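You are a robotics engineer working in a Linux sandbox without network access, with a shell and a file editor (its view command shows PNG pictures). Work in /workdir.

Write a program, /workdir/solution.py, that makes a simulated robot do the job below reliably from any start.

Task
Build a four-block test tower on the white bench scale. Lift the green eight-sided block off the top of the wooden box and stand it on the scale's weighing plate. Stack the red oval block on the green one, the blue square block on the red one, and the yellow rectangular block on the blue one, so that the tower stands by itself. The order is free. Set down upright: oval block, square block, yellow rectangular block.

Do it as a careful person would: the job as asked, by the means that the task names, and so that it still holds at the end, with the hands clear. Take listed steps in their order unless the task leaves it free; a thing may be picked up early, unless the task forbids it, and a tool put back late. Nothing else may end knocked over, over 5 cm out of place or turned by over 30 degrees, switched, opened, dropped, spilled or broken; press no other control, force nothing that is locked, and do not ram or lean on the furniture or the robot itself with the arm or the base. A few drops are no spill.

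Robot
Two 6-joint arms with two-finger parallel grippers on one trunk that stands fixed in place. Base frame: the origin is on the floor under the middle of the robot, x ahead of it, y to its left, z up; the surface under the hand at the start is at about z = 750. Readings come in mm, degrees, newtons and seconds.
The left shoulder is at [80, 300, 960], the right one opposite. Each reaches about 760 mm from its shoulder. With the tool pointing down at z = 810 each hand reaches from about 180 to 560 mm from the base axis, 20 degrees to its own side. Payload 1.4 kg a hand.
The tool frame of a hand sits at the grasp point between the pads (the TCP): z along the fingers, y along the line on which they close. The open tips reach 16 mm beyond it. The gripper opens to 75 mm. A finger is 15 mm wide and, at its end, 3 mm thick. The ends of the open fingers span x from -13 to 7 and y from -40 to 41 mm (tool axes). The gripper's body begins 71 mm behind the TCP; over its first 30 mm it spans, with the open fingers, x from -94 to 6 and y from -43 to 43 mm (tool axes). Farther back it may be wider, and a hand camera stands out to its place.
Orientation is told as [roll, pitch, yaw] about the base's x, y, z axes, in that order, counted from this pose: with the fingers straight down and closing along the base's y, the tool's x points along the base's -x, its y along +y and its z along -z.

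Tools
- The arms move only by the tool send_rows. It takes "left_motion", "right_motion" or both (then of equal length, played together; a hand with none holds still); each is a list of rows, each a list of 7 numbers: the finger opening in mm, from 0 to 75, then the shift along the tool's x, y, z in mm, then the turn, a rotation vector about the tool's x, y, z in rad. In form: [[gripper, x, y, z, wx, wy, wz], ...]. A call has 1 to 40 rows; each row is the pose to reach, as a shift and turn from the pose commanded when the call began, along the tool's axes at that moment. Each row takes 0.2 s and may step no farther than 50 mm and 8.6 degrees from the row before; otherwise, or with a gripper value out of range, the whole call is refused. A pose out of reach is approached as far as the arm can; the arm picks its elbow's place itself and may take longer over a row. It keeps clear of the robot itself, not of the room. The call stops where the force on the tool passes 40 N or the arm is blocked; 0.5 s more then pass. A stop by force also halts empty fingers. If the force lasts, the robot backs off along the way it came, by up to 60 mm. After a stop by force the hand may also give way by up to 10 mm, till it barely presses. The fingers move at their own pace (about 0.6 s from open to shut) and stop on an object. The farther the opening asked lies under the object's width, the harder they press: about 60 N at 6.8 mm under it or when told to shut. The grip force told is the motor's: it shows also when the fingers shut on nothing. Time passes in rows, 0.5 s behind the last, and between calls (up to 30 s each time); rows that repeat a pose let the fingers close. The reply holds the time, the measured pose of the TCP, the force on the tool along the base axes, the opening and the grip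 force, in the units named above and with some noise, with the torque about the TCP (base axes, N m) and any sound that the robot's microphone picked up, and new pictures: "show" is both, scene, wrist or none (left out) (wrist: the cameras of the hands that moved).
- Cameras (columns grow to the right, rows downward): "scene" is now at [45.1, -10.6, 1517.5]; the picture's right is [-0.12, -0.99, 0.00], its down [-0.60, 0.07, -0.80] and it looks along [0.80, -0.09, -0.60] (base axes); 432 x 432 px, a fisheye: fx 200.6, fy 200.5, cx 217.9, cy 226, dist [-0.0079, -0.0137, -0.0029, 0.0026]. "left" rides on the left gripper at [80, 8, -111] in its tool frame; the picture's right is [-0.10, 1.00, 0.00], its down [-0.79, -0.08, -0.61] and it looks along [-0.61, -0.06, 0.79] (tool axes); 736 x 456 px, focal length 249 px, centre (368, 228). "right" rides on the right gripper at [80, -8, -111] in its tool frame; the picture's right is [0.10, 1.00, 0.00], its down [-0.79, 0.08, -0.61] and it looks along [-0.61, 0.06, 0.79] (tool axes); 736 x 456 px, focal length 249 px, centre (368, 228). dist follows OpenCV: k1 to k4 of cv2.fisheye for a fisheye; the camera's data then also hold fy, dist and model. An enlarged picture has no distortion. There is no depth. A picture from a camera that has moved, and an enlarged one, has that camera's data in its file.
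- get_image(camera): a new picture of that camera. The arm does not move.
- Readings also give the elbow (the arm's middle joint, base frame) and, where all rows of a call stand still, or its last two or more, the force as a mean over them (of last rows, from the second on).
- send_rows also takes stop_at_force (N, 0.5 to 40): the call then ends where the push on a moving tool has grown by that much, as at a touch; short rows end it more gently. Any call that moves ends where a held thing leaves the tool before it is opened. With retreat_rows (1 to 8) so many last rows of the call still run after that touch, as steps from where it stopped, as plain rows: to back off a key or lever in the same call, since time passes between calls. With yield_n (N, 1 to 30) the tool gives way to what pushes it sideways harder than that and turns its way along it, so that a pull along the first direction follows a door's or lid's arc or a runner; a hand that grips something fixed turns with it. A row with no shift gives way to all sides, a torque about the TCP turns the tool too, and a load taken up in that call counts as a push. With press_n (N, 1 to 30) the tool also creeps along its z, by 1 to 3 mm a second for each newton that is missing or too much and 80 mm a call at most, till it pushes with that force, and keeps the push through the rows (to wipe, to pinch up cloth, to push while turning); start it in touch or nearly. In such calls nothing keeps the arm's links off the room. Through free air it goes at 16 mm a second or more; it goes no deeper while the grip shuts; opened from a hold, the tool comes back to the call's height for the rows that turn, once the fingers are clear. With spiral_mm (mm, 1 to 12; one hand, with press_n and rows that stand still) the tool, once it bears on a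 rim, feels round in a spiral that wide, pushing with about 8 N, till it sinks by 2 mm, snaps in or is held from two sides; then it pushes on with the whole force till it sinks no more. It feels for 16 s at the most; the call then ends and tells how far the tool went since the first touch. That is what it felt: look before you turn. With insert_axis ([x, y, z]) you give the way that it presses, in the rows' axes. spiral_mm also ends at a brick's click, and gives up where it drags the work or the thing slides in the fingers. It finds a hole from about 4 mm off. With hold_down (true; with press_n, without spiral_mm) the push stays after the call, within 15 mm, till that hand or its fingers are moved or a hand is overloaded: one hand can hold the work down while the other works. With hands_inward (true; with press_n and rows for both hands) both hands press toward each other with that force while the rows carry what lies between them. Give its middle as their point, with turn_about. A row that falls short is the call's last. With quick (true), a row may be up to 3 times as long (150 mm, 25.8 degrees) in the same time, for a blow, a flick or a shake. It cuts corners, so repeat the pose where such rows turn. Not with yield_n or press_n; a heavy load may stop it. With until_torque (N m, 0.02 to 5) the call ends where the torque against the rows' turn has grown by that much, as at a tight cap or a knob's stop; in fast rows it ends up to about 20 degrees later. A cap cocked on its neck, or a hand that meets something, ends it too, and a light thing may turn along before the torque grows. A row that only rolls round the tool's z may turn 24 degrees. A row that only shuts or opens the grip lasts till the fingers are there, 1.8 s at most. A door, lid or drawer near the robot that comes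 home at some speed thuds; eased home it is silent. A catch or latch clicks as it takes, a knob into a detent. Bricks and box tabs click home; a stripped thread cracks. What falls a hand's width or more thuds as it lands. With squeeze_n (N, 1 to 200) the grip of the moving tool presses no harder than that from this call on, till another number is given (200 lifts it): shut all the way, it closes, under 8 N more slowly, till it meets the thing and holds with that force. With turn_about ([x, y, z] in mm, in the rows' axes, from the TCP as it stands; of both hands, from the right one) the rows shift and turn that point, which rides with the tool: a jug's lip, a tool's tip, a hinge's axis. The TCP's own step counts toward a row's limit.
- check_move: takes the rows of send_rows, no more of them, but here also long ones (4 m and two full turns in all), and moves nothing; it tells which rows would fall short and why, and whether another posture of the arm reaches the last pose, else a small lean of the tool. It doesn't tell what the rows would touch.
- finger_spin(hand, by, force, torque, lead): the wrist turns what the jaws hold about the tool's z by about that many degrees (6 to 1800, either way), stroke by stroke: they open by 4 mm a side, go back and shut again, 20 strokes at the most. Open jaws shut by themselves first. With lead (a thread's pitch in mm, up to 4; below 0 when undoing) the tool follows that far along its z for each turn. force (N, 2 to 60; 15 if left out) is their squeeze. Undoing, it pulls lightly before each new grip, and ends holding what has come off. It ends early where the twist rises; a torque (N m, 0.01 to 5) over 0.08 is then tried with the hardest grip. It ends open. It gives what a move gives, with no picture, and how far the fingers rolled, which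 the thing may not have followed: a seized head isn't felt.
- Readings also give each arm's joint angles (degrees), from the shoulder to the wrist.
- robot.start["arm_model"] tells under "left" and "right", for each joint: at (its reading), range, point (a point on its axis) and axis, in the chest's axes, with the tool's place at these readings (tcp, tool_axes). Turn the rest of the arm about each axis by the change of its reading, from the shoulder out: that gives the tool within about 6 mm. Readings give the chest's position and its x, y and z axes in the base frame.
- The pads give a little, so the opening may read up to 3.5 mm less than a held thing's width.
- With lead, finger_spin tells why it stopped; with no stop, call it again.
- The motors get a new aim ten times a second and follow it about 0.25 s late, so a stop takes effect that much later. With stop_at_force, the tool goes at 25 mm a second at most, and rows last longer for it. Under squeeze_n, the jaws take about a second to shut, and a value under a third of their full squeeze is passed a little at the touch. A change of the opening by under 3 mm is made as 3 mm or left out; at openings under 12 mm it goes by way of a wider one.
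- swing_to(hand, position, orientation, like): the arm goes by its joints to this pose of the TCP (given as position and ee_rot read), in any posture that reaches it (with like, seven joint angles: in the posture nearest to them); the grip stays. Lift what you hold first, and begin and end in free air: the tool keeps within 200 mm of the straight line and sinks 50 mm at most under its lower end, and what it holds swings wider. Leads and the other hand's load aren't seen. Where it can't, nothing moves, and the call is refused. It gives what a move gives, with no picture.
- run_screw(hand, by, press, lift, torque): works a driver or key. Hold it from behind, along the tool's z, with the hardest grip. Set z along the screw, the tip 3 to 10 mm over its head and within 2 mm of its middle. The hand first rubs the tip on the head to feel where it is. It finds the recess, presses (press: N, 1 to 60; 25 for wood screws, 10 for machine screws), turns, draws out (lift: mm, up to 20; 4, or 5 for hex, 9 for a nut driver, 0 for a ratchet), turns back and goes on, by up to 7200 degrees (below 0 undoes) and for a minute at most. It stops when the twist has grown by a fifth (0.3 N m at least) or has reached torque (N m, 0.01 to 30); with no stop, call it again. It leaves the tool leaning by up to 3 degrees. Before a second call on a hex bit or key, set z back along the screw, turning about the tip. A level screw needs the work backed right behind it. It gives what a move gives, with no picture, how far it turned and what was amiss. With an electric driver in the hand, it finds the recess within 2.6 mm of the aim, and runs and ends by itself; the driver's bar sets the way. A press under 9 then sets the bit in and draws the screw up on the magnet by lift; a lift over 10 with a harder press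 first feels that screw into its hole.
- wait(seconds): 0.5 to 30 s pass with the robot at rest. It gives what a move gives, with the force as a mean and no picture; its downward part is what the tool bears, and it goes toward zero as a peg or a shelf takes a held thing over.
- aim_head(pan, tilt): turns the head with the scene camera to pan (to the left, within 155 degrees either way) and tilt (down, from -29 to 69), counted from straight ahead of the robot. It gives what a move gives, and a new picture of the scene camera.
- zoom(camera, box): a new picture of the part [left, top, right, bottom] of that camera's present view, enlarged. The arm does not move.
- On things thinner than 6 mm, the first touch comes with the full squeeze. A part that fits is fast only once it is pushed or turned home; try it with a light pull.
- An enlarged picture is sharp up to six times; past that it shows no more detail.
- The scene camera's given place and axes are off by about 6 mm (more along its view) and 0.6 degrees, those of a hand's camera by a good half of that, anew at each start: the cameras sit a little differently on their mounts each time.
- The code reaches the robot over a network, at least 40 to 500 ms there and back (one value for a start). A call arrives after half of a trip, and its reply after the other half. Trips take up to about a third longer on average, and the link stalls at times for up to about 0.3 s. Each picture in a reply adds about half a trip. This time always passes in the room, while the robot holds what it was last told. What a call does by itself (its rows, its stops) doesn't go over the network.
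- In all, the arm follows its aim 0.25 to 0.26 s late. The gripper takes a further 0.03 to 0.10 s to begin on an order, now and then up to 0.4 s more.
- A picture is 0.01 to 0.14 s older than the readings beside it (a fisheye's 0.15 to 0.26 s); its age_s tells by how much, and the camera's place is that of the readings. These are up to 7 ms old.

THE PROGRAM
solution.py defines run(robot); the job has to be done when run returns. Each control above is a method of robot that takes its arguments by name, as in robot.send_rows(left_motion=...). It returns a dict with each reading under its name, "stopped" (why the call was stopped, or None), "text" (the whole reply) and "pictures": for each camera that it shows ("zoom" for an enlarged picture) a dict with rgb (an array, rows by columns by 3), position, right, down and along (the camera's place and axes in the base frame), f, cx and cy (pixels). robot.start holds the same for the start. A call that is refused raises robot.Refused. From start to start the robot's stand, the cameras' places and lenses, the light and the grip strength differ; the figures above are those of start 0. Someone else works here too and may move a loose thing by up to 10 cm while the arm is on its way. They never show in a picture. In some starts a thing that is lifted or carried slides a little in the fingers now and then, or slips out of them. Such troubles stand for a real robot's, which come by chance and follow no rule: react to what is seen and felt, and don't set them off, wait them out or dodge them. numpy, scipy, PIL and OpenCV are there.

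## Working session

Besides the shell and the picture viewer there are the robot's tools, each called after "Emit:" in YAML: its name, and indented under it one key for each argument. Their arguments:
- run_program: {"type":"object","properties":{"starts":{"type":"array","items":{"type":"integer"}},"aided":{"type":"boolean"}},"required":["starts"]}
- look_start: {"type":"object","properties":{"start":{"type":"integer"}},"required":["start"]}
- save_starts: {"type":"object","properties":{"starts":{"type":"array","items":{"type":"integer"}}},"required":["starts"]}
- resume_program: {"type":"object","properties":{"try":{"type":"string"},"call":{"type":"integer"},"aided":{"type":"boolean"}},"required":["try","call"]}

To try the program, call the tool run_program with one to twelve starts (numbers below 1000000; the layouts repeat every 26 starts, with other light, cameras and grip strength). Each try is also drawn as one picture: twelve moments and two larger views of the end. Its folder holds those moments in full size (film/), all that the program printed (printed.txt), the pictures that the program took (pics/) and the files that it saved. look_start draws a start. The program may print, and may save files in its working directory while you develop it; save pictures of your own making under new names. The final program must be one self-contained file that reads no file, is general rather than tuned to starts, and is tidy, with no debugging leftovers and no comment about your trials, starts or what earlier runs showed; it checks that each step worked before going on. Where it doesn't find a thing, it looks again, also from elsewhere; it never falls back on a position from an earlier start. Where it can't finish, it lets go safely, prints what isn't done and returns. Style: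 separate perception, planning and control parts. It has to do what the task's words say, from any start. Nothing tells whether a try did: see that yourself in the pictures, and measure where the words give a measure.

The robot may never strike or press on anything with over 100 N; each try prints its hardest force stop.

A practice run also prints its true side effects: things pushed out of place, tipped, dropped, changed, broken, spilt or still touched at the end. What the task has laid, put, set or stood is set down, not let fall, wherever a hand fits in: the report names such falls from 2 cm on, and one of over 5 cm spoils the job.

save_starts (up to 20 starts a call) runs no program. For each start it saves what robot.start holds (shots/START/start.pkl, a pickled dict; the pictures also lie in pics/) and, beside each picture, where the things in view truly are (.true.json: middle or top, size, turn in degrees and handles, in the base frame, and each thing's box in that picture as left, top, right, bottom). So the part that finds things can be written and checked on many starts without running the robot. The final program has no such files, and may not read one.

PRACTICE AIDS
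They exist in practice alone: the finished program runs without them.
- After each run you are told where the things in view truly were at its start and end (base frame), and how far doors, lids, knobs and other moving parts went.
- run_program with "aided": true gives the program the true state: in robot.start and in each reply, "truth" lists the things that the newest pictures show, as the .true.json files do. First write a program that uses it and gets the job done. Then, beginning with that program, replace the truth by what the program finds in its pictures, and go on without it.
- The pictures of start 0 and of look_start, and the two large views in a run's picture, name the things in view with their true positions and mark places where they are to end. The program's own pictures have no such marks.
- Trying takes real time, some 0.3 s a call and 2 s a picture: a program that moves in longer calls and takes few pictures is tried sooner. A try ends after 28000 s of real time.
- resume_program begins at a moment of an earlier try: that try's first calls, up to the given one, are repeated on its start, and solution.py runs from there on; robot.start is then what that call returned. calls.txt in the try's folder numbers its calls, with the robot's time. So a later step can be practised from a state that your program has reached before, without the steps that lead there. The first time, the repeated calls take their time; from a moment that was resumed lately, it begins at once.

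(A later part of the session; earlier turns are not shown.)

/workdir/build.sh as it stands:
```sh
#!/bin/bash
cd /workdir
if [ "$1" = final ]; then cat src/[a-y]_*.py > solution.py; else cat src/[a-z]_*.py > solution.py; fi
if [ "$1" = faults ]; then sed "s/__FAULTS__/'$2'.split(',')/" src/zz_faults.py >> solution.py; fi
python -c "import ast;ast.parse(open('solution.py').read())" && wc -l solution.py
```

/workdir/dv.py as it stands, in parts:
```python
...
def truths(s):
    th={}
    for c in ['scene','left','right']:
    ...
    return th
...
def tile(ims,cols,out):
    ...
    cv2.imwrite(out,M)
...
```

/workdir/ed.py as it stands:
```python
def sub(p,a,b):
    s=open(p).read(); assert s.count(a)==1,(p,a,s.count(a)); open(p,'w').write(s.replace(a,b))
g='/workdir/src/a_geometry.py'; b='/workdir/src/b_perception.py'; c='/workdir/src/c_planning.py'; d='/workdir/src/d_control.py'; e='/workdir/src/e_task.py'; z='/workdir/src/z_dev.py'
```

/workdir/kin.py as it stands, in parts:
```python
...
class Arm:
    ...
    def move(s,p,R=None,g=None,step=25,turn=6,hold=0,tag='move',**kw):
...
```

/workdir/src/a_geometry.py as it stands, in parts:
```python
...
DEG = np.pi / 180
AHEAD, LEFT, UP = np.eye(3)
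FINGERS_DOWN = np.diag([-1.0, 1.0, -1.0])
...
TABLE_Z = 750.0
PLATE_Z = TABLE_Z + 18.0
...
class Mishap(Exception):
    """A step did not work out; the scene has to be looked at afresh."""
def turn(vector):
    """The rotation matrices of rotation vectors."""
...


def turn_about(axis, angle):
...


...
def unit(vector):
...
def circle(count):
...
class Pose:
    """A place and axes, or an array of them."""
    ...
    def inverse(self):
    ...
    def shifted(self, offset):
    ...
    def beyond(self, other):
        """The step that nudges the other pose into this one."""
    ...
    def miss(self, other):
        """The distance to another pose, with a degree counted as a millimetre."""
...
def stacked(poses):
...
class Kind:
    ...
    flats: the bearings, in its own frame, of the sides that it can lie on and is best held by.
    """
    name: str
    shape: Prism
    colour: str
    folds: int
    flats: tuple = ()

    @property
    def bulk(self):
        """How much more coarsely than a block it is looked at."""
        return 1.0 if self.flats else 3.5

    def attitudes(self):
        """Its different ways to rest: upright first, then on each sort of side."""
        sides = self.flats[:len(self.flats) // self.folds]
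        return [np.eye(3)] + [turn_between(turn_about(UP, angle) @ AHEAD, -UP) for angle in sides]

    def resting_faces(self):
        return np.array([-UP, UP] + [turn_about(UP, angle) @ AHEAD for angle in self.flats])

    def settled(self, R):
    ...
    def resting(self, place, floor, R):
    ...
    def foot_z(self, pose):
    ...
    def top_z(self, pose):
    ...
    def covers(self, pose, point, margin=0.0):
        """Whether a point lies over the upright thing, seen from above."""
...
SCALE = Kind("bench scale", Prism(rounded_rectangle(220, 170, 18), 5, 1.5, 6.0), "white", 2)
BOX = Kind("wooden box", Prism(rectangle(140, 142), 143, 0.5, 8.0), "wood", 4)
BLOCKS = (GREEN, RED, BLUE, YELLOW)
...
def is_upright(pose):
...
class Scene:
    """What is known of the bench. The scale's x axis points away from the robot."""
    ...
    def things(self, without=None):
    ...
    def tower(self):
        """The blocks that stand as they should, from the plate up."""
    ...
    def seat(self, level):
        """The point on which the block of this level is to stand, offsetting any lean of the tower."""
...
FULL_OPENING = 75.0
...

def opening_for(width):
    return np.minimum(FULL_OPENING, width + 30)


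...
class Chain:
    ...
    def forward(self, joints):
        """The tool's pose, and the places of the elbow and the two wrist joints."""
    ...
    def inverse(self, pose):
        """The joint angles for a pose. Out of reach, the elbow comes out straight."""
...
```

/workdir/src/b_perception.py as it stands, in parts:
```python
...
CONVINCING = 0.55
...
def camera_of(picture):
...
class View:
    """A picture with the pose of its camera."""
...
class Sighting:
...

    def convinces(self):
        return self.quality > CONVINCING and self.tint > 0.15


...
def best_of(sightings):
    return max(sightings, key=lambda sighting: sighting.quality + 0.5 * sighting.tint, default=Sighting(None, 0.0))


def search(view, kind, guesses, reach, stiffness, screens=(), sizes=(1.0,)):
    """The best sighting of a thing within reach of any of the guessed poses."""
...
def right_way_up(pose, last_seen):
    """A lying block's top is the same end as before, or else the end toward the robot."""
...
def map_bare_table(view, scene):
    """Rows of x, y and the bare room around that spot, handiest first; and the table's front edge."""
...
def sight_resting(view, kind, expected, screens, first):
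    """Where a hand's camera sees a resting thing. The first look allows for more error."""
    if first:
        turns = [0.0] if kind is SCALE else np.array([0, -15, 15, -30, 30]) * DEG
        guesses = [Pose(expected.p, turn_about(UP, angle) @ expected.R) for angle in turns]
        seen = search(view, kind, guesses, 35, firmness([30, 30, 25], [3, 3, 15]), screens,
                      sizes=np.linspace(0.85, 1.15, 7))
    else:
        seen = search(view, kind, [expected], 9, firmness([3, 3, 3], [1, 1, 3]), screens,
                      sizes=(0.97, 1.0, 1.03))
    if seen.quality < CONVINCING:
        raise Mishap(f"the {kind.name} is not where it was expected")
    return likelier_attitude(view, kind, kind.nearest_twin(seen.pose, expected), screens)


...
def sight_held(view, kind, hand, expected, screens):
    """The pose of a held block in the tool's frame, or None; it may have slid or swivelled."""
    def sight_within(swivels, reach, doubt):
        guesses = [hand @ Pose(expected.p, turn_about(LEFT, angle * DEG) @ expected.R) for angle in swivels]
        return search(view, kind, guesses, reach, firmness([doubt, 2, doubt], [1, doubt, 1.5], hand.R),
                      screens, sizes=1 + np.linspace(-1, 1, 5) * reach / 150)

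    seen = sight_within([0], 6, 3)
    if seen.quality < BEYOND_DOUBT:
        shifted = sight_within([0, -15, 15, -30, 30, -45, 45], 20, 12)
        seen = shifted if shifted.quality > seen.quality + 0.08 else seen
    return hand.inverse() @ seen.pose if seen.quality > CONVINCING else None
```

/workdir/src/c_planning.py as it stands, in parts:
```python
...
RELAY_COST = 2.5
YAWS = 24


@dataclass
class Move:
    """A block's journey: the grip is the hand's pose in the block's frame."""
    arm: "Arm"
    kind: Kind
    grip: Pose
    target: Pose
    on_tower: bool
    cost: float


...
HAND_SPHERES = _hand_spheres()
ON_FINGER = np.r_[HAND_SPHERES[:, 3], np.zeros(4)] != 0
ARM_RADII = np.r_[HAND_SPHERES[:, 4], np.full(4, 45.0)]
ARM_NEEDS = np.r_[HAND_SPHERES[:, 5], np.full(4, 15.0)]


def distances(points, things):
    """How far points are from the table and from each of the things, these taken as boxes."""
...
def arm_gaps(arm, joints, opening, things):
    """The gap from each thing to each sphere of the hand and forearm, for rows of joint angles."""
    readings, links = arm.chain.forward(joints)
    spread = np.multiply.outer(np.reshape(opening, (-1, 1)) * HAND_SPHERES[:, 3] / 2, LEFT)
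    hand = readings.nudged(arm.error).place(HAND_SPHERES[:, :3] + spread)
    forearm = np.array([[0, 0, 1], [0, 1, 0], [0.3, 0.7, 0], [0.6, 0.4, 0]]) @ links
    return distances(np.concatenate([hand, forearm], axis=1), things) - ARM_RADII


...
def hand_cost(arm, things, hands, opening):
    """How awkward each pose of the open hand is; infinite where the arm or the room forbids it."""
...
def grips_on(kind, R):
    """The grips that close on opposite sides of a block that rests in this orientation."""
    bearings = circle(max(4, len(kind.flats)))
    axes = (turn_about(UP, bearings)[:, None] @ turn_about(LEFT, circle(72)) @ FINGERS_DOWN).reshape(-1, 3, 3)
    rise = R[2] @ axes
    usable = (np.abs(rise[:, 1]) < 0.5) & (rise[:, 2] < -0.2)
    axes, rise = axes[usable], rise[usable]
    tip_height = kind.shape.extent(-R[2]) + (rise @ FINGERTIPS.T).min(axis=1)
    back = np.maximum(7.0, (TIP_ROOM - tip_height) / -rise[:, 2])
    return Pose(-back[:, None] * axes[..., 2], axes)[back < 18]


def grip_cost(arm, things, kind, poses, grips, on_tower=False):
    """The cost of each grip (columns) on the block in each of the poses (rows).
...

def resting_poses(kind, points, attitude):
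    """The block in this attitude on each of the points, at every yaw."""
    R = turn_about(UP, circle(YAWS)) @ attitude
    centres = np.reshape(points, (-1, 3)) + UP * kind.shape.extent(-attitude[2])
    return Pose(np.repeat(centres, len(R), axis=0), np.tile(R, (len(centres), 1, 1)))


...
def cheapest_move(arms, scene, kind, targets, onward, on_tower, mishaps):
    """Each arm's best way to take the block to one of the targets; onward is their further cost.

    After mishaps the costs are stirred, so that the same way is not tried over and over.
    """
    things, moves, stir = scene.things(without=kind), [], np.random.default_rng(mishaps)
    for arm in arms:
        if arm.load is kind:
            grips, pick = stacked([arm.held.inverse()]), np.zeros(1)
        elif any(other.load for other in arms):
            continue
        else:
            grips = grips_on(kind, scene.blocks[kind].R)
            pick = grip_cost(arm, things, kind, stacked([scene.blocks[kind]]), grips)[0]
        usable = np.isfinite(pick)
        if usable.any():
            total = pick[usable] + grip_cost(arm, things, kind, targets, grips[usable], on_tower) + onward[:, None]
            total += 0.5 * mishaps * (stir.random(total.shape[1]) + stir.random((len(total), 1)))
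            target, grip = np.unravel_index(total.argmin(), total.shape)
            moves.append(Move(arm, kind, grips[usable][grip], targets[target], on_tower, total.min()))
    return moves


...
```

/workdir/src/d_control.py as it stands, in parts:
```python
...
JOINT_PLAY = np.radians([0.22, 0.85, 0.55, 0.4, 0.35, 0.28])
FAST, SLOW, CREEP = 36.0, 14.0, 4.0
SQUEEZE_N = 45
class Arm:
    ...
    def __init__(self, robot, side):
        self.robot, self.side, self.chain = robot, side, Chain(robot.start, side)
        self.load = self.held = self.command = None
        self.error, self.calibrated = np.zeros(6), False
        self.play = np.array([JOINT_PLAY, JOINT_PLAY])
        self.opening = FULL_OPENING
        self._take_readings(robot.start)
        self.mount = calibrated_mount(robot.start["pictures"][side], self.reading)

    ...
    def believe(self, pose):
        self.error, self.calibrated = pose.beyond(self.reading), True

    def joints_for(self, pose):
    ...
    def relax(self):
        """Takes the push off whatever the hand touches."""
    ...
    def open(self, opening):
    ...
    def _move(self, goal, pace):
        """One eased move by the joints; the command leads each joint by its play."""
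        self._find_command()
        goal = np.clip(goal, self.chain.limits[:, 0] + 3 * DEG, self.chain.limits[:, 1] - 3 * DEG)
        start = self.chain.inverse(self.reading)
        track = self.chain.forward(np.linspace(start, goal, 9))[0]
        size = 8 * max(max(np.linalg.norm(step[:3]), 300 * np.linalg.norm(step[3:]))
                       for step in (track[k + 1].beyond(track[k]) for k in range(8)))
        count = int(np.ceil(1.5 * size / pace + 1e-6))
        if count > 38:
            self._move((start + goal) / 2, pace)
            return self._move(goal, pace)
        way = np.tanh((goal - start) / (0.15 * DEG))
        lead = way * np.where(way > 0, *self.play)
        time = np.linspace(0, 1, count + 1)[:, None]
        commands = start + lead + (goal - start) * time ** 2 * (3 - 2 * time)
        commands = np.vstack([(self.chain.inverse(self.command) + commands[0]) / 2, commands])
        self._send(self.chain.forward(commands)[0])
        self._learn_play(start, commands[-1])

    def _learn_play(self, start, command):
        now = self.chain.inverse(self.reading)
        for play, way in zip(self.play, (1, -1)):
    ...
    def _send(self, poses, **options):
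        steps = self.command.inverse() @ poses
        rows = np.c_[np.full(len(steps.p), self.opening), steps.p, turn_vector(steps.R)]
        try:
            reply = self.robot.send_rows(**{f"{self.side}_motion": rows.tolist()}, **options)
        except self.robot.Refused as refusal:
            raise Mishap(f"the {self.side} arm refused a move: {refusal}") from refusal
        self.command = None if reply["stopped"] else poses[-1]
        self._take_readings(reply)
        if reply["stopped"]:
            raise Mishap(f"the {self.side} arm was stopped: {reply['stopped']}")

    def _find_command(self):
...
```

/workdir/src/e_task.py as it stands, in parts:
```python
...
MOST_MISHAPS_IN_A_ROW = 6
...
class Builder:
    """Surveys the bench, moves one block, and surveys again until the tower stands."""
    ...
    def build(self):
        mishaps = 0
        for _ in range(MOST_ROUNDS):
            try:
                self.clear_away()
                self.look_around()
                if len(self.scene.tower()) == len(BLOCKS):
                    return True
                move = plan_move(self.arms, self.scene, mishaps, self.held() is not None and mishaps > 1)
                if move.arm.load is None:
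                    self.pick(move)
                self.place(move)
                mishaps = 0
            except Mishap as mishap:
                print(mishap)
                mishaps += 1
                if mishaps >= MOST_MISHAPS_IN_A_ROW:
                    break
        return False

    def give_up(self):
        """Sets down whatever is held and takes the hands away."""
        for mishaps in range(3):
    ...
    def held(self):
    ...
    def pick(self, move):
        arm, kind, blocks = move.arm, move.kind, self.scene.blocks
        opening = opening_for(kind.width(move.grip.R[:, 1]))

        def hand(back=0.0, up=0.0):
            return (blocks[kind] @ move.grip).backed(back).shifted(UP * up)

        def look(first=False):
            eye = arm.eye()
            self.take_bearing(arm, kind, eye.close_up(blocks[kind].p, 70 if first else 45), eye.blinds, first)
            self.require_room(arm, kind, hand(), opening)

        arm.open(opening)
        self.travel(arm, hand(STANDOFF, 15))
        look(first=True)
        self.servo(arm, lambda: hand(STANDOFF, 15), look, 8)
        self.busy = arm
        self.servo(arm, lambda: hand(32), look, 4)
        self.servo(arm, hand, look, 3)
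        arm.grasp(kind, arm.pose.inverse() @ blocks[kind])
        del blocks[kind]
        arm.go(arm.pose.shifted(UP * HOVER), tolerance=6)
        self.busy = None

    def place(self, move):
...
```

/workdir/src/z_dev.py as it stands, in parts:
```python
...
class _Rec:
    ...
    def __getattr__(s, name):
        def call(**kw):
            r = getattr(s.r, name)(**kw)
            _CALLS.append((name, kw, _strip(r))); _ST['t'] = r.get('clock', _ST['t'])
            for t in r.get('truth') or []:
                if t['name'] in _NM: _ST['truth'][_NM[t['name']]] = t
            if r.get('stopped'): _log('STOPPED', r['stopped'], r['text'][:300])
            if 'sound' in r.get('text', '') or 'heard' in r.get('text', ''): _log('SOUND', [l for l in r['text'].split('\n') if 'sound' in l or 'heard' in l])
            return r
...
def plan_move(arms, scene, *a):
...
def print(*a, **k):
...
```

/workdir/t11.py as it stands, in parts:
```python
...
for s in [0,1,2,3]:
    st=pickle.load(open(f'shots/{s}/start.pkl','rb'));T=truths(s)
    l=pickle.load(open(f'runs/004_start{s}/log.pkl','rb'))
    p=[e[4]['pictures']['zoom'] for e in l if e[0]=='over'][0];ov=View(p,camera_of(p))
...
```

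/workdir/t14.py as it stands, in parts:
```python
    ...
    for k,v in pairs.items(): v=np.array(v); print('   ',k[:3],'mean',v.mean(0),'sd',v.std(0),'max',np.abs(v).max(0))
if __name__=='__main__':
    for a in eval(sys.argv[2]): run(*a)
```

View /workdir/o.png

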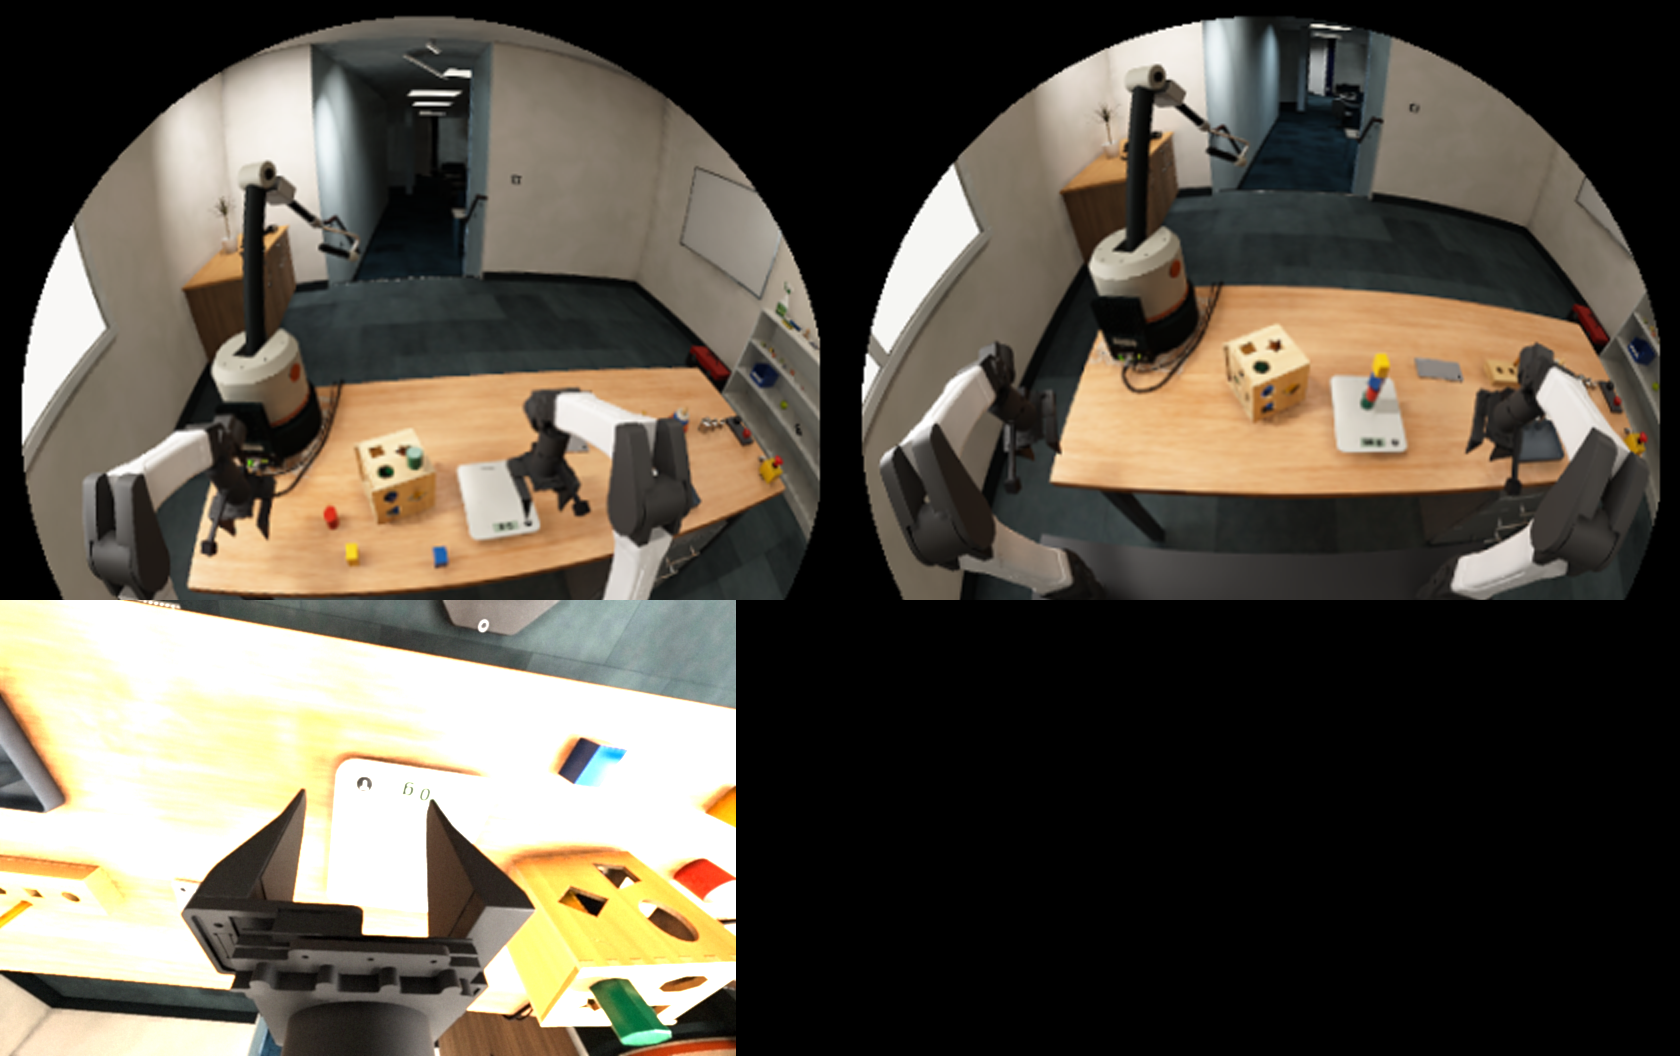

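```bash
cd /workdir && cat > e4.py <<'EOF'
from ed import *
sub(c,'''ON_FINGER = np.r_[HAND_SPHERES[:, 3], np.zeros(4)] != 0
ARM_RADII = np.r_[HAND_SPHERES[:, 4], np.full(4, 45.0)]
ARM_NEEDS = np.r_[HAND_SPHERES[:, 5], np.full(4, 15.0)]
''','''ON_FINGER = np.r_[HAND_SPHERES[:, 3], np.zeros(5)] != 0
ARM_RADII = np.r_[HAND_SPHERES[:, 4], np.full(5, 45.0)]
ARM_NEEDS = np.r_[HAND_SPHERES[:, 5], np.full(5, 15.0)]
''')
sub(c,'''    """The gap from each thing to each sphere of the hand and forearm, for rows of joint angles."""
''','''    """The gap from each thing to each sphere of the hand, forearm and wrist motor, for rows of joint angles."""
''')
sub(c,'''    return distances(np.concatenate([hand, forearm], axis=1), things) - ARM_RADII
''','''    wrist = links[:, 2:]
    motor = wrist + 58 * unit(np.cross(wrist - links[:, 1:2], np.cross(UP, wrist - arm.chain.base)))
    rest = np.concatenate([forearm, motor], axis=1) + arm.error[:3]
    return distances(np.concatenate([hand, rest], axis=1), things) - ARM_RADII
''')
EOF
python e4.py; cat dv.py; cat > t23.py <<'EOF'
import sys,re,glob,numpy as np,collections
M=collections.defaultdict(list)
for d in sorted(sum([glob.glob(a) for a in sys.argv[1:]],[])):
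    for l in open(d+'/log.txt'):
        m=re.search(r'move \w ([\d.]+) .* off \[(.*?)\]',l)
        if m: M[m[1]].append(np.linalg.norm(np.array(m[2].split(),float)))
for k,v in M.items(): print(k,len(v),np.percentile(v,[50,90,99,99.9,100]).round(1))
EOF
python t23.py 'runs/007*' 'runs/008*' 'runs/009*' 'runs/011_start21[0135]'
```

```text
import glob,pickle,sys,time,json,types
_src=''.join(open(f).read() for f in sorted(glob.glob('/workdir/src/[a-y]_*.py')))
S=types.ModuleType('S');sys.modules['S']=S
open('/tmp/SRC.py','w').write(_src)
exec(compile(_src,'/tmp/SRC.py','exec'),S.__dict__)
globals().update({k:v for k,v in S.__dict__.items() if not k.startswith('__')})
np.set_printoptions(suppress=True,linewidth=220,precision=2)
NAMES={'octagon block':GREEN,'oval block':RED,'square block':BLUE,'rectangle block':YELLOW,'bench scale':SCALE,'shape sorter box':BOX}
def rpy(a): return Rotation.from_euler('xyz',a,degrees=True).as_matrix()@FINGERS_DOWN
def true_pose(t):
    R=turn_about(UP,(t["yaw"]+90)*DEG)
    if t['tilt']>45: R=R@turn([0,np.pi/2,0])
    return Pose(np.array(t['centre'],float)+(UP*6.5 if t['name']=='bench scale' else 0),R)
def truths(s):
    th={}
    for c in ['scene','left','right']:
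        for t in json.load(open(f'/workdir/shots/{s%26}/pics/000_{c}.true.json'))['things']:
            if t['name'] in NAMES: th[NAMES[t['name']]]=true_pose(t)
    return th
def draw(view,things,k=1,screens=(),im=None):
    if im is None: im=cv2.resize(view.rgb.astype(np.uint8),None,fx=k,fy=k,interpolation=cv2.INTER_CUBIC)[:,:,::-1].copy()
    for kind,pose in things:
        e=trace_edges(view,kind,pose,screens)
        for p,o in zip(e.pixels,e.outline):
            cv2.circle(im,tuple(int(round(x)) for x in ((p+.5)*k-.5)),1,(255,0,255) if o else (255,255,0),-1)
    return im
def tile(ims,cols,out):
    h=max(i.shape[0] for i in ims);w=max(i.shape[1] for i in ims)
    M=np.zeros((((len(ims)+cols-1)//cols)*h,cols*w,3),np.uint8)
    for k,i in enumerate(ims): M[(k//cols)*h:(k//cols)*h+i.shape[0],(k%cols)*w:(k%cols)*w+i.shape[1]]=i
    cv2.imwrite(out,M)
def yaw(p): return np.degrees(np.arctan2(p.R[1,0],p.R[0,0])) if abs(p.R[2,2])>.7 else np.degrees(np.arctan2(p.R[1,2],p.R[0,2]))
36.0 945 [ 1.9  3.7  6.5 10.1 12.7]
14.0 1761 [ 1.9  3.8  6.4 36.9 40.8]
4.0 284 [ 2.3  6.9  9.  11.4 11.8]
```

```bash
cd /workdir && python - <<'EOF'
import re,glob,numpy as np
for d in sorted(glob.glob('runs/00[789]*')+glob.glob('runs/010*')+glob.glob('runs/011_start21[0135]')):
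    L=open(d+'/log.txt').read().split('\n')
    for i,l in enumerate(L):
        m=re.search(r'move \w ([\d.]+) .* off \[(.*?)\]',l)
        if m and m[1]!='4.0' and np.linalg.norm(np.array(m[2].split(),float))>9: print(d[5:],l[:150])
EOF
```

```text
007_start6  14  26.8   move r 14.0 [571. -89. 972.] off [36.7 11.5 -7.6  1.9 -7.5 -0. ] w 62.9 F [-2.9, 0.6, -2.8] 
007_start6  15  28.6   move r 14.0 [568. -91. 973.] off [33.2  9.8 -6.6  2.  -6.8 -0.2] w 62.9 F [-5.0, -0.5, -1.1] 
007_start6  16  30.4   move r 14.0 [571. -89. 969.] off [ 36.9  11.4 -10.7   2.1  -7.3   0.2] w 62.9 F [0.2, 1.2, -1.3] 
007_start6  18  32.9   move r 36.0 [ 504. -112. 1023.] off [ -4.9  -1.8 -11.1  -0.9   3.    0.1] w 62.9 F [11.8, 2.4, 5.9] 
008_start3003 176 255.1   move r 14.0 [399. 200. 802.] off [-1.  -3.6 -8.2 -0.6  0.5 -0.1] w 37.2 F [0.1, -1.0, -2.4] TRUE [399.0, 197.0, 796.0] y-92.0 t1
009_start107 203 277.7   move r 14.0 [397. 159. 804.] off [-1.2 -2.1 -8.6 -1.   0.5  0.1] w 23.3 F [-0.3, -1.3, -2.7] 
011_start213  27  44.2   move r 36.0 [ 527. -148.  818.] off [-4.4 -0.1 -8.8 -0.5  1.4  0.1] w 32.5 F [2.2, 0.2, 1.6] TRUE [532.0, -149.0, 814.0] y-120.0 t2
```

```bash
cd /workdir && sed -n 7,22p runs/007_start6/log.txt | cut -c1-220; python - <<'EOF'
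import pickle
start,calls=pickle.load(open('/workdir/runs/007_start6/calls.pkl','rb'))
for k in (11,12,14,15,16,18):
    r=calls[k-1][2]; print(k,calls[k-1][0],r.get('right_joint angles'))
EOF
```

```text
 12  19.8   move r 36.0 [521. -84. 986.] off [ 2.5  1.1 -0.9  0.2 -0.4  0.1] w 62.9 F [-2.9, -0.6, -1.2] 
 13  19.8    sight_resting green q 0.79 t 0.66 d [-2.  12.1 10.4  2.8 -1.9 43.1]
 14  26.8   move r 14.0 [571. -89. 972.] off [36.7 11.5 -7.6  1.9 -7.5 -0. ] w 62.9 F [-2.9, 0.6, -2.8] 
 15  28.6   move r 14.0 [568. -91. 973.] off [33.2  9.8 -6.6  2.  -6.8 -0.2] w 62.9 F [-5.0, -0.5, -1.1] 
 16  30.4   move r 14.0 [571. -89. 969.] off [ 36.9  11.4 -10.7   2.1  -7.3   0.2] w 62.9 F [0.2, 1.2, -1.3] 
 17  30.4    sight_resting green q 0.78 t 0.45 d [ 6.9 -2.7  4.9 -0.2  0.2  0.2]
 17  30.4 PRINT the right hand has no room at the green eight-sided block
 18  32.9   move r 36.0 [ 504. -112. 1023.] off [ -4.9  -1.8 -11.1  -0.9   3.    0.1] w 62.9 F [11.8, 2.4, 5.9] 
 19  39.1   move r 36.0 [ 319. -421.  931.] off [-1.3 -0.8  0.8 -0.3 -0.5 -0.1] w 62.9 F [5.2, -1.3, 1.9] 
 25  40.4 SURVEY scene wo93/100 wh93/100 gr78/55 gr41/55 gr0/0 gr0/0 re88/93 re41/56 bl64/80 bl84/68 ye91/61 ye91/62 ye57/42
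 25  40.4    seen white [ 524.4 -257.8  765.5]; wood [571.3 -11.8 821.5]; green [548.3 -56.  913. ]; red [498.3 147.  770. ]; blue [380.3 -97.2 764. ] lying; yellow [398.4  96.1 770. ] tower 0
 25  40.4    true green [544.0, -53.0, 913.0] y-90.0 t0; red [500.0, 150.0, 770.0] y-90.0 t0; blue [380.0, -90.0, 764.0] y-90.0 t90; yellow [400.0, 100.0, 770.0] y-90.0 t0; white [520.0, -250.0, 759.0] y-90.0 t0; wood [5
 25  40.4 PLAN green right tower 0.6 [545. -59. 918.] hd 44 lean 40 -> [ 538. -259.  793.] hd 15 lean 40 err [ -4.2  -6.  -12.9  -3.    0.5  -0. ]
 27  50.0   move r 36.0 [516. -86. 980.] off [ 1.   2.  -3.5  0.   0.4  0.2] w 62.9 F [-4.7, -2.2, -1.7] 
 28  50.0    sight_resting green q 0.84 t 0.67 d [-7.6  2.5 -3.5  1.2 -1.2 -0.7]
 29  52.2   move r 14.0 [514. -88. 982.] off [-0.4 -0.3 -1.7 -0.2  0.6  0.1] w 62.9 F [5.4, 1.6, 1.1] 
11 send_rows [-24.9, -0.2, 0.0, 115.2, 50.0, 88.6, -4.7]
12 send_rows [22.7, 32.3, 0.0, 65.5, 48.7, 77.9, -17.9]
14 send_rows [16.8, 59.4, 0.0, 19.1, 78.5, 54.9, -65.7]
15 send_rows [16.6, 58.3, 0.0, 21.0, 78.3, 54.5, -65.6]
16 send_rows [16.7, 59.6, 0.0, 19.6, 78.2, 54.5, -66.0]
18 send_rows [15.8, 41.7, 0.0, 37.5, 81.8, 54.1, -67.1]
```

```bash
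cd /workdir && cat > e5.py <<'EOF'
from ed import *
sub(b,'''    def convinces(self):
''','''    @property
    def merit(self):
        return self.quality + 0.5 * self.tint

    def convinces(self):
''')
sub(b,'''key=lambda sighting: sighting.quality + 0.5 * sighting.tint, default''','''key=lambda sighting: sighting.merit, default''')
sub(b,'''    """Where a hand's camera sees a resting thing. The first look allows for more error."""
''','''    """Where a hand's camera sees a resting thing.

    The first look allows for more error. The odder the height, the clearer the sighting must be.
    """
''')
sub(b,'''    if seen.quality < CONVINCING:
        raise Mishap(f"the {kind.name} is not where''','''    if seen.quality < CONVINCING + max(0, abs(seen.pose.p[2] - expected.p[2]) - 10) / 80:
        raise Mishap(f"the {kind.name} is not where''')
sub(b,'''        shifted = sight_within([0, -15, 15, -30, 30, -45, 45], 20, 12)
        seen = shifted if shifted.quality > seen.quality + 0.08 else seen
''','''        shifted = sight_within([0, -15, 15, -30, 30, -45, 45], 28, 12)
        seen = shifted if shifted.merit > seen.merit + 0.08 else seen
''')
sub(b,'''np.linspace(-1, 1, 5) * reach / 150''','''np.linspace(-1, 1, 7) * reach / 150''')
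sub(d,'''        self.error, self.calibrated = pose.beyond(self.reading), True
''','''        error = pose.beyond(self.reading)
        if (np.abs(error) > GREATEST_ERROR).any():
            raise Mishap(f"the {self.side} hand's camera and its readings do not agree")
        self.error, self.calibrated = error, True

    def forget_error(self):
        self.error, self.calibrated = np.zeros(6), False
''')
sub(d,'''        self.error, self.calibrated = np.zeros(6), False
        self.play =''','''        self.forget_error()
        self.play =''')
sub(d,'''FAST, SLOW''','''GREATEST_ERROR = np.array([50, 50, 35, 13 * DEG, 13 * DEG, 13 * DEG])
GREATEST_LAG = 22.0
FAST, SLOW''')
sub(d,'''        self._send(self.chain.forward(commands)[0])
''','''        self._send(self.chain.forward(commands)[0])
        if self.reading.miss(track[-1]) > GREATEST_LAG:
            self.relax()
            raise Mishap(f"something holds the {self.side} arm back")
''')
sub(d,'''            raise Mishap(f"the {self.side} arm was stopped: {reply['stopped']}")
''','''            raise Mishap(f"the {self.side} arm was stopped: {reply['stopped'].splitlines()[0]}")
        if "leant on" in reply["text"]:
            raise Mishap(f"the {self.side} arm has touched something")
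''')
sub(e,'''                if mishaps >= MOST_MISHAPS_IN_A_ROW:
                    break
''','''                if mishaps >= MOST_MISHAPS_IN_A_ROW:
                    break
                if mishaps == 3:
                    for arm in self.arms:
                        arm.forget_error()
''')
EOF
python e5.py; sed -i "s/if 'sound' in r.get('text', '')/if 'leant' in r.get('text', ''): _log('PRINT LEANT', [l for l in r['text'].split('\\\\n') if 'leant' in l])\n            if 'sound' in r.get('text', '')/" src/z_dev.py; ./build.sh; python - <<'EOF'
import pickle
start,calls=pickle.load(open('/workdir/runs/011_start212/calls.pkl','rb'))
print(repr(calls[222][2]['stopped']))
EOF
cat > cov.py <<'EOF'
"""where can a stray block be fetched from"""
from dv import *
from multiprocessing import Pool
class FR:
    def __init__(s,st): s.start=st
def setup(s):
    st=pickle.load(open(f'shots/{s}/start.pkl','rb'));T=truths(s)
    l=pickle.load(open(f'runs/004_start{s}/log.pkl','rb'))
    p=[e[4]['pictures']['zoom'] for e in l if e[0]=='over'][0]
    return Builder(FR(st)),T,View(p,camera_of(p))
SET={s:setup(s) for s in range(4)}
def case(n):
    rng=np.random.default_rng(n); s=n%4; b,T,ov=SET[s]; level=rng.integers(4); kind=BLOCKS[level]
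    sc=Scene(T[SCALE],T[BOX],{k:right_way_up(T[k],None) for k in BLOCKS})
    for i in range(level): sc.blocks[BLOCKS[i]]=Pose(sc.seat(i)+UP*20,turn_about(UP,rng.uniform(-.5,.5)))
    home=sc.blocks.pop(kind); seat=sc.seat(level); _,fe=map_bare_table(ov,sc)
    while True:
        if MODE=='drop':
            via=np.array([fe+60,seat[1]+160,0]) if level else (home.p+seat)/2
            t=rng.random()*2; c=home.p+(via-home.p)*t if t<1 else via+(seat-via)*(t-1)
            p=c+rng.normal(0,35,3); att=kind.attitudes(); R=turn_about(UP,rng.uniform(0,6.28))@att[rng.integers(len(att))]
        else:
            w=rng.uniform(0,6.28); p=home.p+rng.uniform(20,100)*np.array([np.cos(w),np.sin(w),0]); R=turn_about(UP,rng.uniform(-.6,.6))@home.R
        floor=sc.box.p[2]+71.5 if BOX.covers(sc.box,p,-8) else PLATE_Z if SCALE.covers(sc.scale,p,-8) else TABLE_Z
        if MODE!='drop' and abs(floor-kind.foot_z(home))>5: continue
        pose=kind.resting(p,floor,R)
        others=[(k,q) for k,q in sc.things() if k.top_z(q)>floor+1]
        pts=pose.place(kind.shape.corners*[1,1,1]); pts[:,2]=floor+16
        if p[0]>fe+10 and (not others or distances(pts,others)[1:].min()>1): break
    sc.blocks[kind]=right_way_up(pose,None)
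    for a in b.arms: a.load=None
    steps=[]
    for i in range(5):
        sc.bare_spots,sc.front_edge=map_bare_table(ov,sc)
        for mish in range(3):
            try: m=plan_move(b.arms,sc,mish,False); break
            except Mishap: m=None
        if m is None: break
        sc.blocks[m.kind]=m.target; steps.append(round(float(m.cost),1))
        if len(sc.tower())>level: break
    return s,level,pose.p,is_upright(pose),len(sc.tower())>level,steps,(m is not None and abs(m.target.R[2,2]-1)<.1),pose.R
MODE=sys.argv[1]
if __name__=='__main__':
    t=time.time()
    with Pool(int(__import__('os').cpu_count())) as P: R=P.map(case,range(int(sys.argv[2])),1)
    print('ok %.3f'%np.mean([r[4] for r in R]),'flipped %.3f'%np.mean([r[4] and not r[6] for r in R]),'steps',np.bincount([len(r[5]) for r in R if r[4]]),'%.0fs'%(time.time()-t))
    pickle.dump(R,open('cov.pkl','wb'))
    ims=[]
    for s in range(4):
        im=np.full((450,700,3),255,np.uint8); T=SET[s][1]; px=lambda p:(int(350-p[1]),int(750-p[0]))
        for k in (SCALE,BOX): cv2.polylines(im,[cv2.convexHull(np.array([px(p) for p in T[k].place(k.shape.corners)]))],True,(0,0,0))
        for r in R:
            if r[0]==s:
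                col=[(0,160,0),(0,0,255),(255,0,0),(0,200,230)][r[1]]
                if r[4]: cv2.circle(im,px(r[2]),2,col,-1)
                else: cv2.circle(im,px(r[2]),7,col,2 if r[3] else -1); cv2.putText(im,str(len(r[5])),px(r[2]+[0,-8,0]),0,.4,(0,0,0))
        ims.append(im)
    tile(ims,2,'o.png')
EOF
nproc; OMP_NUM_THREADS=1 OPENBLAS_NUM_THREADS=1 timeout 550 python cov.py drop 160
```

```text
1582 solution.py
'stopped in row 5 (right hand): the held thing left the tool; the commanded pose is now the measured one'
2
ok 0.850 flipped 0.006 steps [ 0 83 53] 177s
```

View /workdir/o.png

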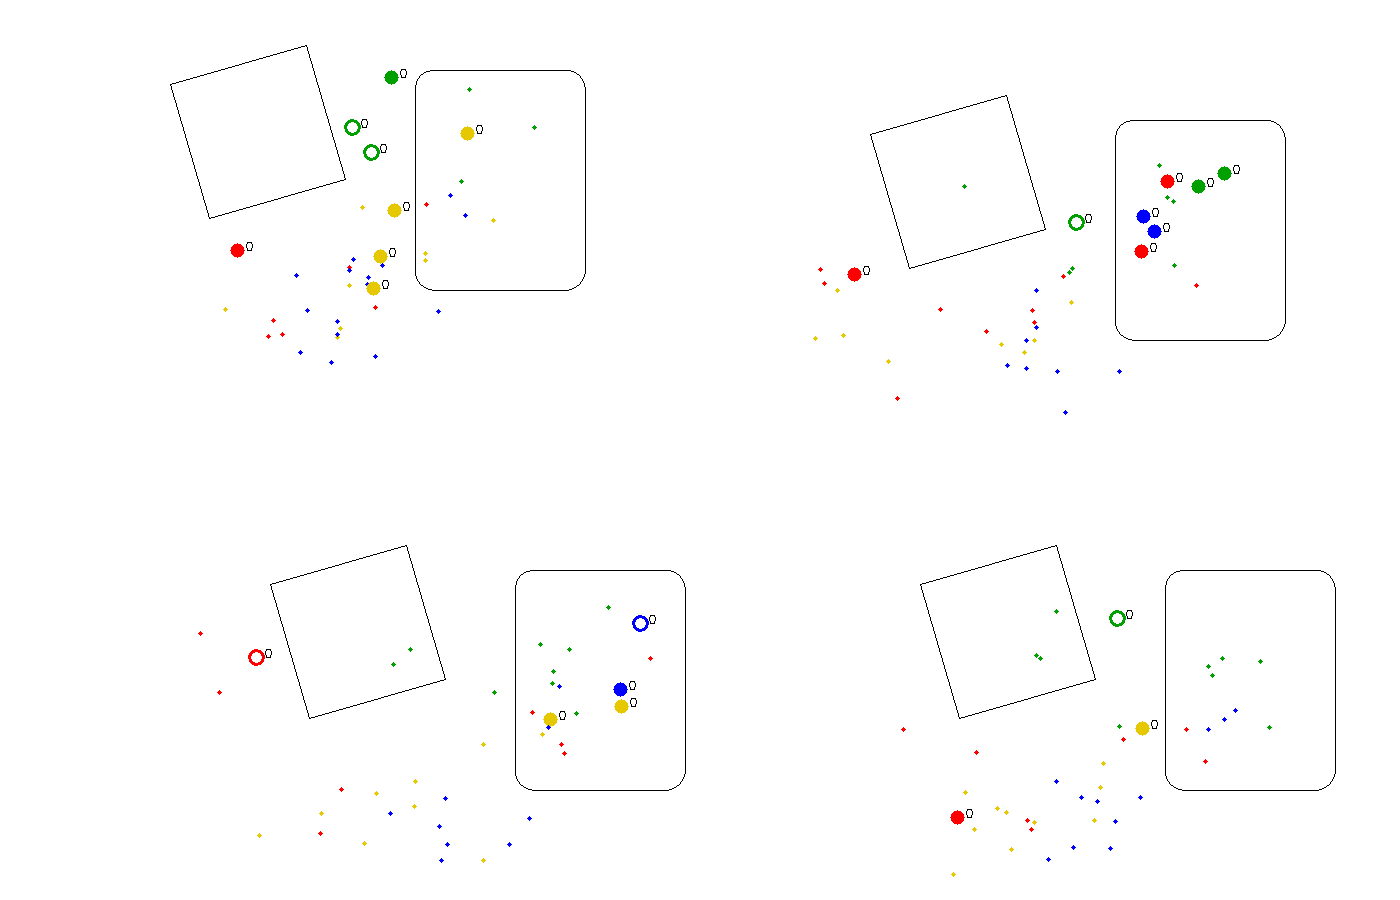

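```bash
cd /workdir && sed -i "s/{reply\['stopped'\].splitlines()\[0\]}/{reply['stopped']}/" src/d_control.py && cp o.png cov_drop0.png && OMP_NUM_THREADS=1 OPENBLAS_NUM_THREADS=1 timeout 550 python cov.py moved 160; cp o.png cov_moved0.png
```

```text
ok 0.981 flipped 0.000 steps [ 0 94 63] 97s
```

View /workdir/cov_moved0.png

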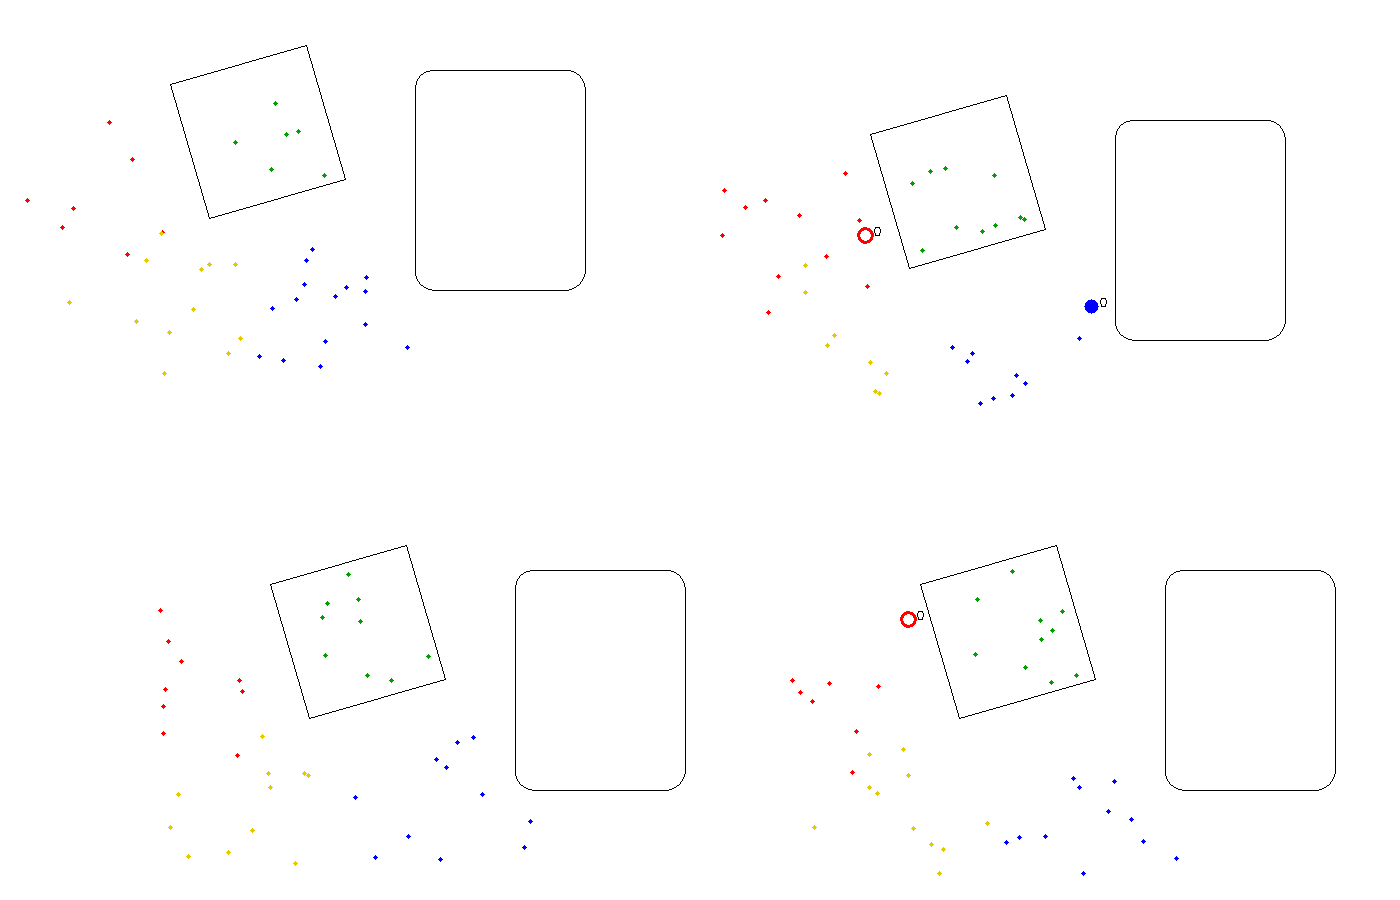

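```bash
cd /workdir && cp src/c_planning.py c_before_cramped.py && cat > e6.py <<'EOF'
from ed import *
sub(g,'''def opening_for(width):
    return np.minimum(FULL_OPENING, width + 30)
''','''def opening_for(width, spare=30.0):
    return np.minimum(FULL_OPENING, width + spare)
''')
sub(c,'''    """A block's journey: the grip is the hand's pose in the block's frame."""
    arm: "Arm"
    kind: Kind
    grip: Pose
''','''    """A block's journey: the grip is the hand's pose in the block's frame just before it closes."""
    arm: "Arm"
    kind: Kind
    grip: Pose
    opening: float
''')
sub(c,'''    """The grips that close on opposite sides of a block that rests in this orientation."""
    bearings = circle(max(4, len(kind.flats)))
    axes = (turn_about(UP, bearings)[:, None] @ turn_about(LEFT, circle(72)) @ FINGERS_DOWN).reshape(-1, 3, 3)
''','''    """The grips that close on opposite sides or on the ends of a block that rests in this orientation."""
    closing = np.r_[turn_about(UP, circle(max(4, len(kind.flats)))), turn_about(AHEAD, circle(2) + np.pi / 2)]
    axes = (closing[:, None] @ turn_about(LEFT, circle(72)) @ FINGERS_DOWN).reshape(-1, 3, 3)
''')
sub(c,'''def resting_poses(''','''def approaches(arm, things, kind, pose, grips):
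    """The best way to come at each grip: the hand's pose in the block's frame, its opening, the cost.

    Where room is short the hand opens less, or comes askew and squares the block as it closes.
    """
    ways, openings, costs = [], [], []
    for spare, tilt, twist in itertools.product((30, 14), TILTS, TWISTS):
        way = grips @ Pose(-0.4 * abs(tilt) * UP, turn(np.radians([tilt, 0, twist])))
        width = kind.width(way.R[..., 1])
        ways.append(way)
        openings.append(opening_for(width, spare))
        costs.append(hand_cost(arm, things, pose @ way, openings[-1]) + 0.5 * np.minimum(width / 40, 1.25) ** 8
                     + np.where(width > FULL_OPENING - 14, np.inf, 0) + (30 - spare + abs(tilt) + abs(twist)) / 3)
    best = np.argmin(costs, axis=0), np.arange(len(grips.p))
    return stacked(ways)[best], np.array(openings)[best], np.array(costs)[best]


def resting_poses(''')
sub(c,'''            grips, pick = stacked([arm.held.inverse()]), np.zeros(1)
''','''            grips = stacked([arm.held.inverse()])
            ways, openings, pick = grips, np.zeros(1), np.zeros(1)
''')
sub(c,'''            pick = grip_cost(arm, things, kind, stacked([scene.blocks[kind]]), grips)[0]
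        usable = np.isfinite(pick)
        if usable.any():
''','''            ways, openings, pick = approaches(arm, things, kind, scene.blocks[kind], grips)
        usable = np.flatnonzero(np.isfinite(pick) & (pick < pick.min() + 25))
        if len(usable):
''')
sub(c,'''            moves.append(Move(arm, kind, grips[usable][grip], targets[target], on_tower, total.min()))
''','''            grip = usable[grip]
            moves.append(Move(arm, kind, ways[grip], openings[grip], targets[target], on_tower, total.min()))
''')
sub(c,'''YAWS = 24
''','''YAWS = 24
TILTS = eval(__import__('os').environ.get('TILTS', '(0,)'))
TWISTS = eval(__import__('os').environ.get('TWISTS', '(0,)'))
''')
sub(e,'''        arm, kind, blocks = move.arm, move.kind, self.scene.blocks
        opening = opening_for(kind.width(move.grip.R[:, 1]))
''','''        arm, kind, opening, blocks = move.arm, move.kind, move.opening, self.scene.blocks
''')
EOF
python e6.py
python - <<'EOF'
import pickle
s=open('/workdir/cov.py').read()
s=s.replace("range(int(sys.argv[2]))","range(int(sys.argv[2])) if sys.argv[2].isdigit() else eval(sys.argv[2])").replace("pickle.dump(R,open('cov.pkl','wb'))","N=range(int(sys.argv[2])) if sys.argv[2].isdigit() else eval(sys.argv[2]); print('failed',[n for n,r in zip(N,R) if not r[4]])")
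open('/workdir/cov.py','w').write(s)
EOF
export OMP_NUM_THREADS=1 OPENBLAS_NUM_THREADS=1;  timeout 570 python cov.py drop 240
```

```text
ok 0.917 flipped 0.000 steps [  0 115 105] 280s
failed [0, 35, 48, 54, 57, 60, 70, 100, 129, 148, 166, 167, 180, 188, 192, 198, 202, 214, 222, 233]
```

```bash
cd /workdir && export OMP_NUM_THREADS=1 OPENBLAS_NUM_THREADS=1; F='[0,35,48,54,57,60,70,100,129,148,166,167,180,188,192,198,202,214,222,233]'; TILTS='(0,-15,15)' python cov.py drop $F;  TWISTS='(0,-15,15)' python cov.py drop $F; TILTS='(0,-15,15,-28,28)' python cov.py drop $F; TILTS='(0,-15,15)' TWISTS='(0,-15,15)' python cov.py drop $F; TILTS='(0,-15,15,-28,28)' TWISTS='(0,-15,15)' python cov.py drop $F
```

```text
ok 0.450 flipped 0.000 steps [0 6 3] 44s
failed [35, 48, 60, 100, 148, 166, 180, 188, 192, 214, 233]
ok 0.400 flipped 0.000 steps [0 5 3] 44s
failed [0, 48, 54, 60, 100, 148, 166, 180, 188, 192, 202, 233]
ok 0.700 flipped 0.000 steps [ 0 11  3] 31s
failed [60, 100, 148, 166, 180, 192]
ok 0.550 flipped 0.000 steps [0 8 3] 44s
failed [48, 60, 100, 148, 166, 180, 188, 192, 233]
ok 0.700 flipped 0.000 steps [ 0 11  3] 37s
failed [60, 100, 148, 166, 180, 192]
```

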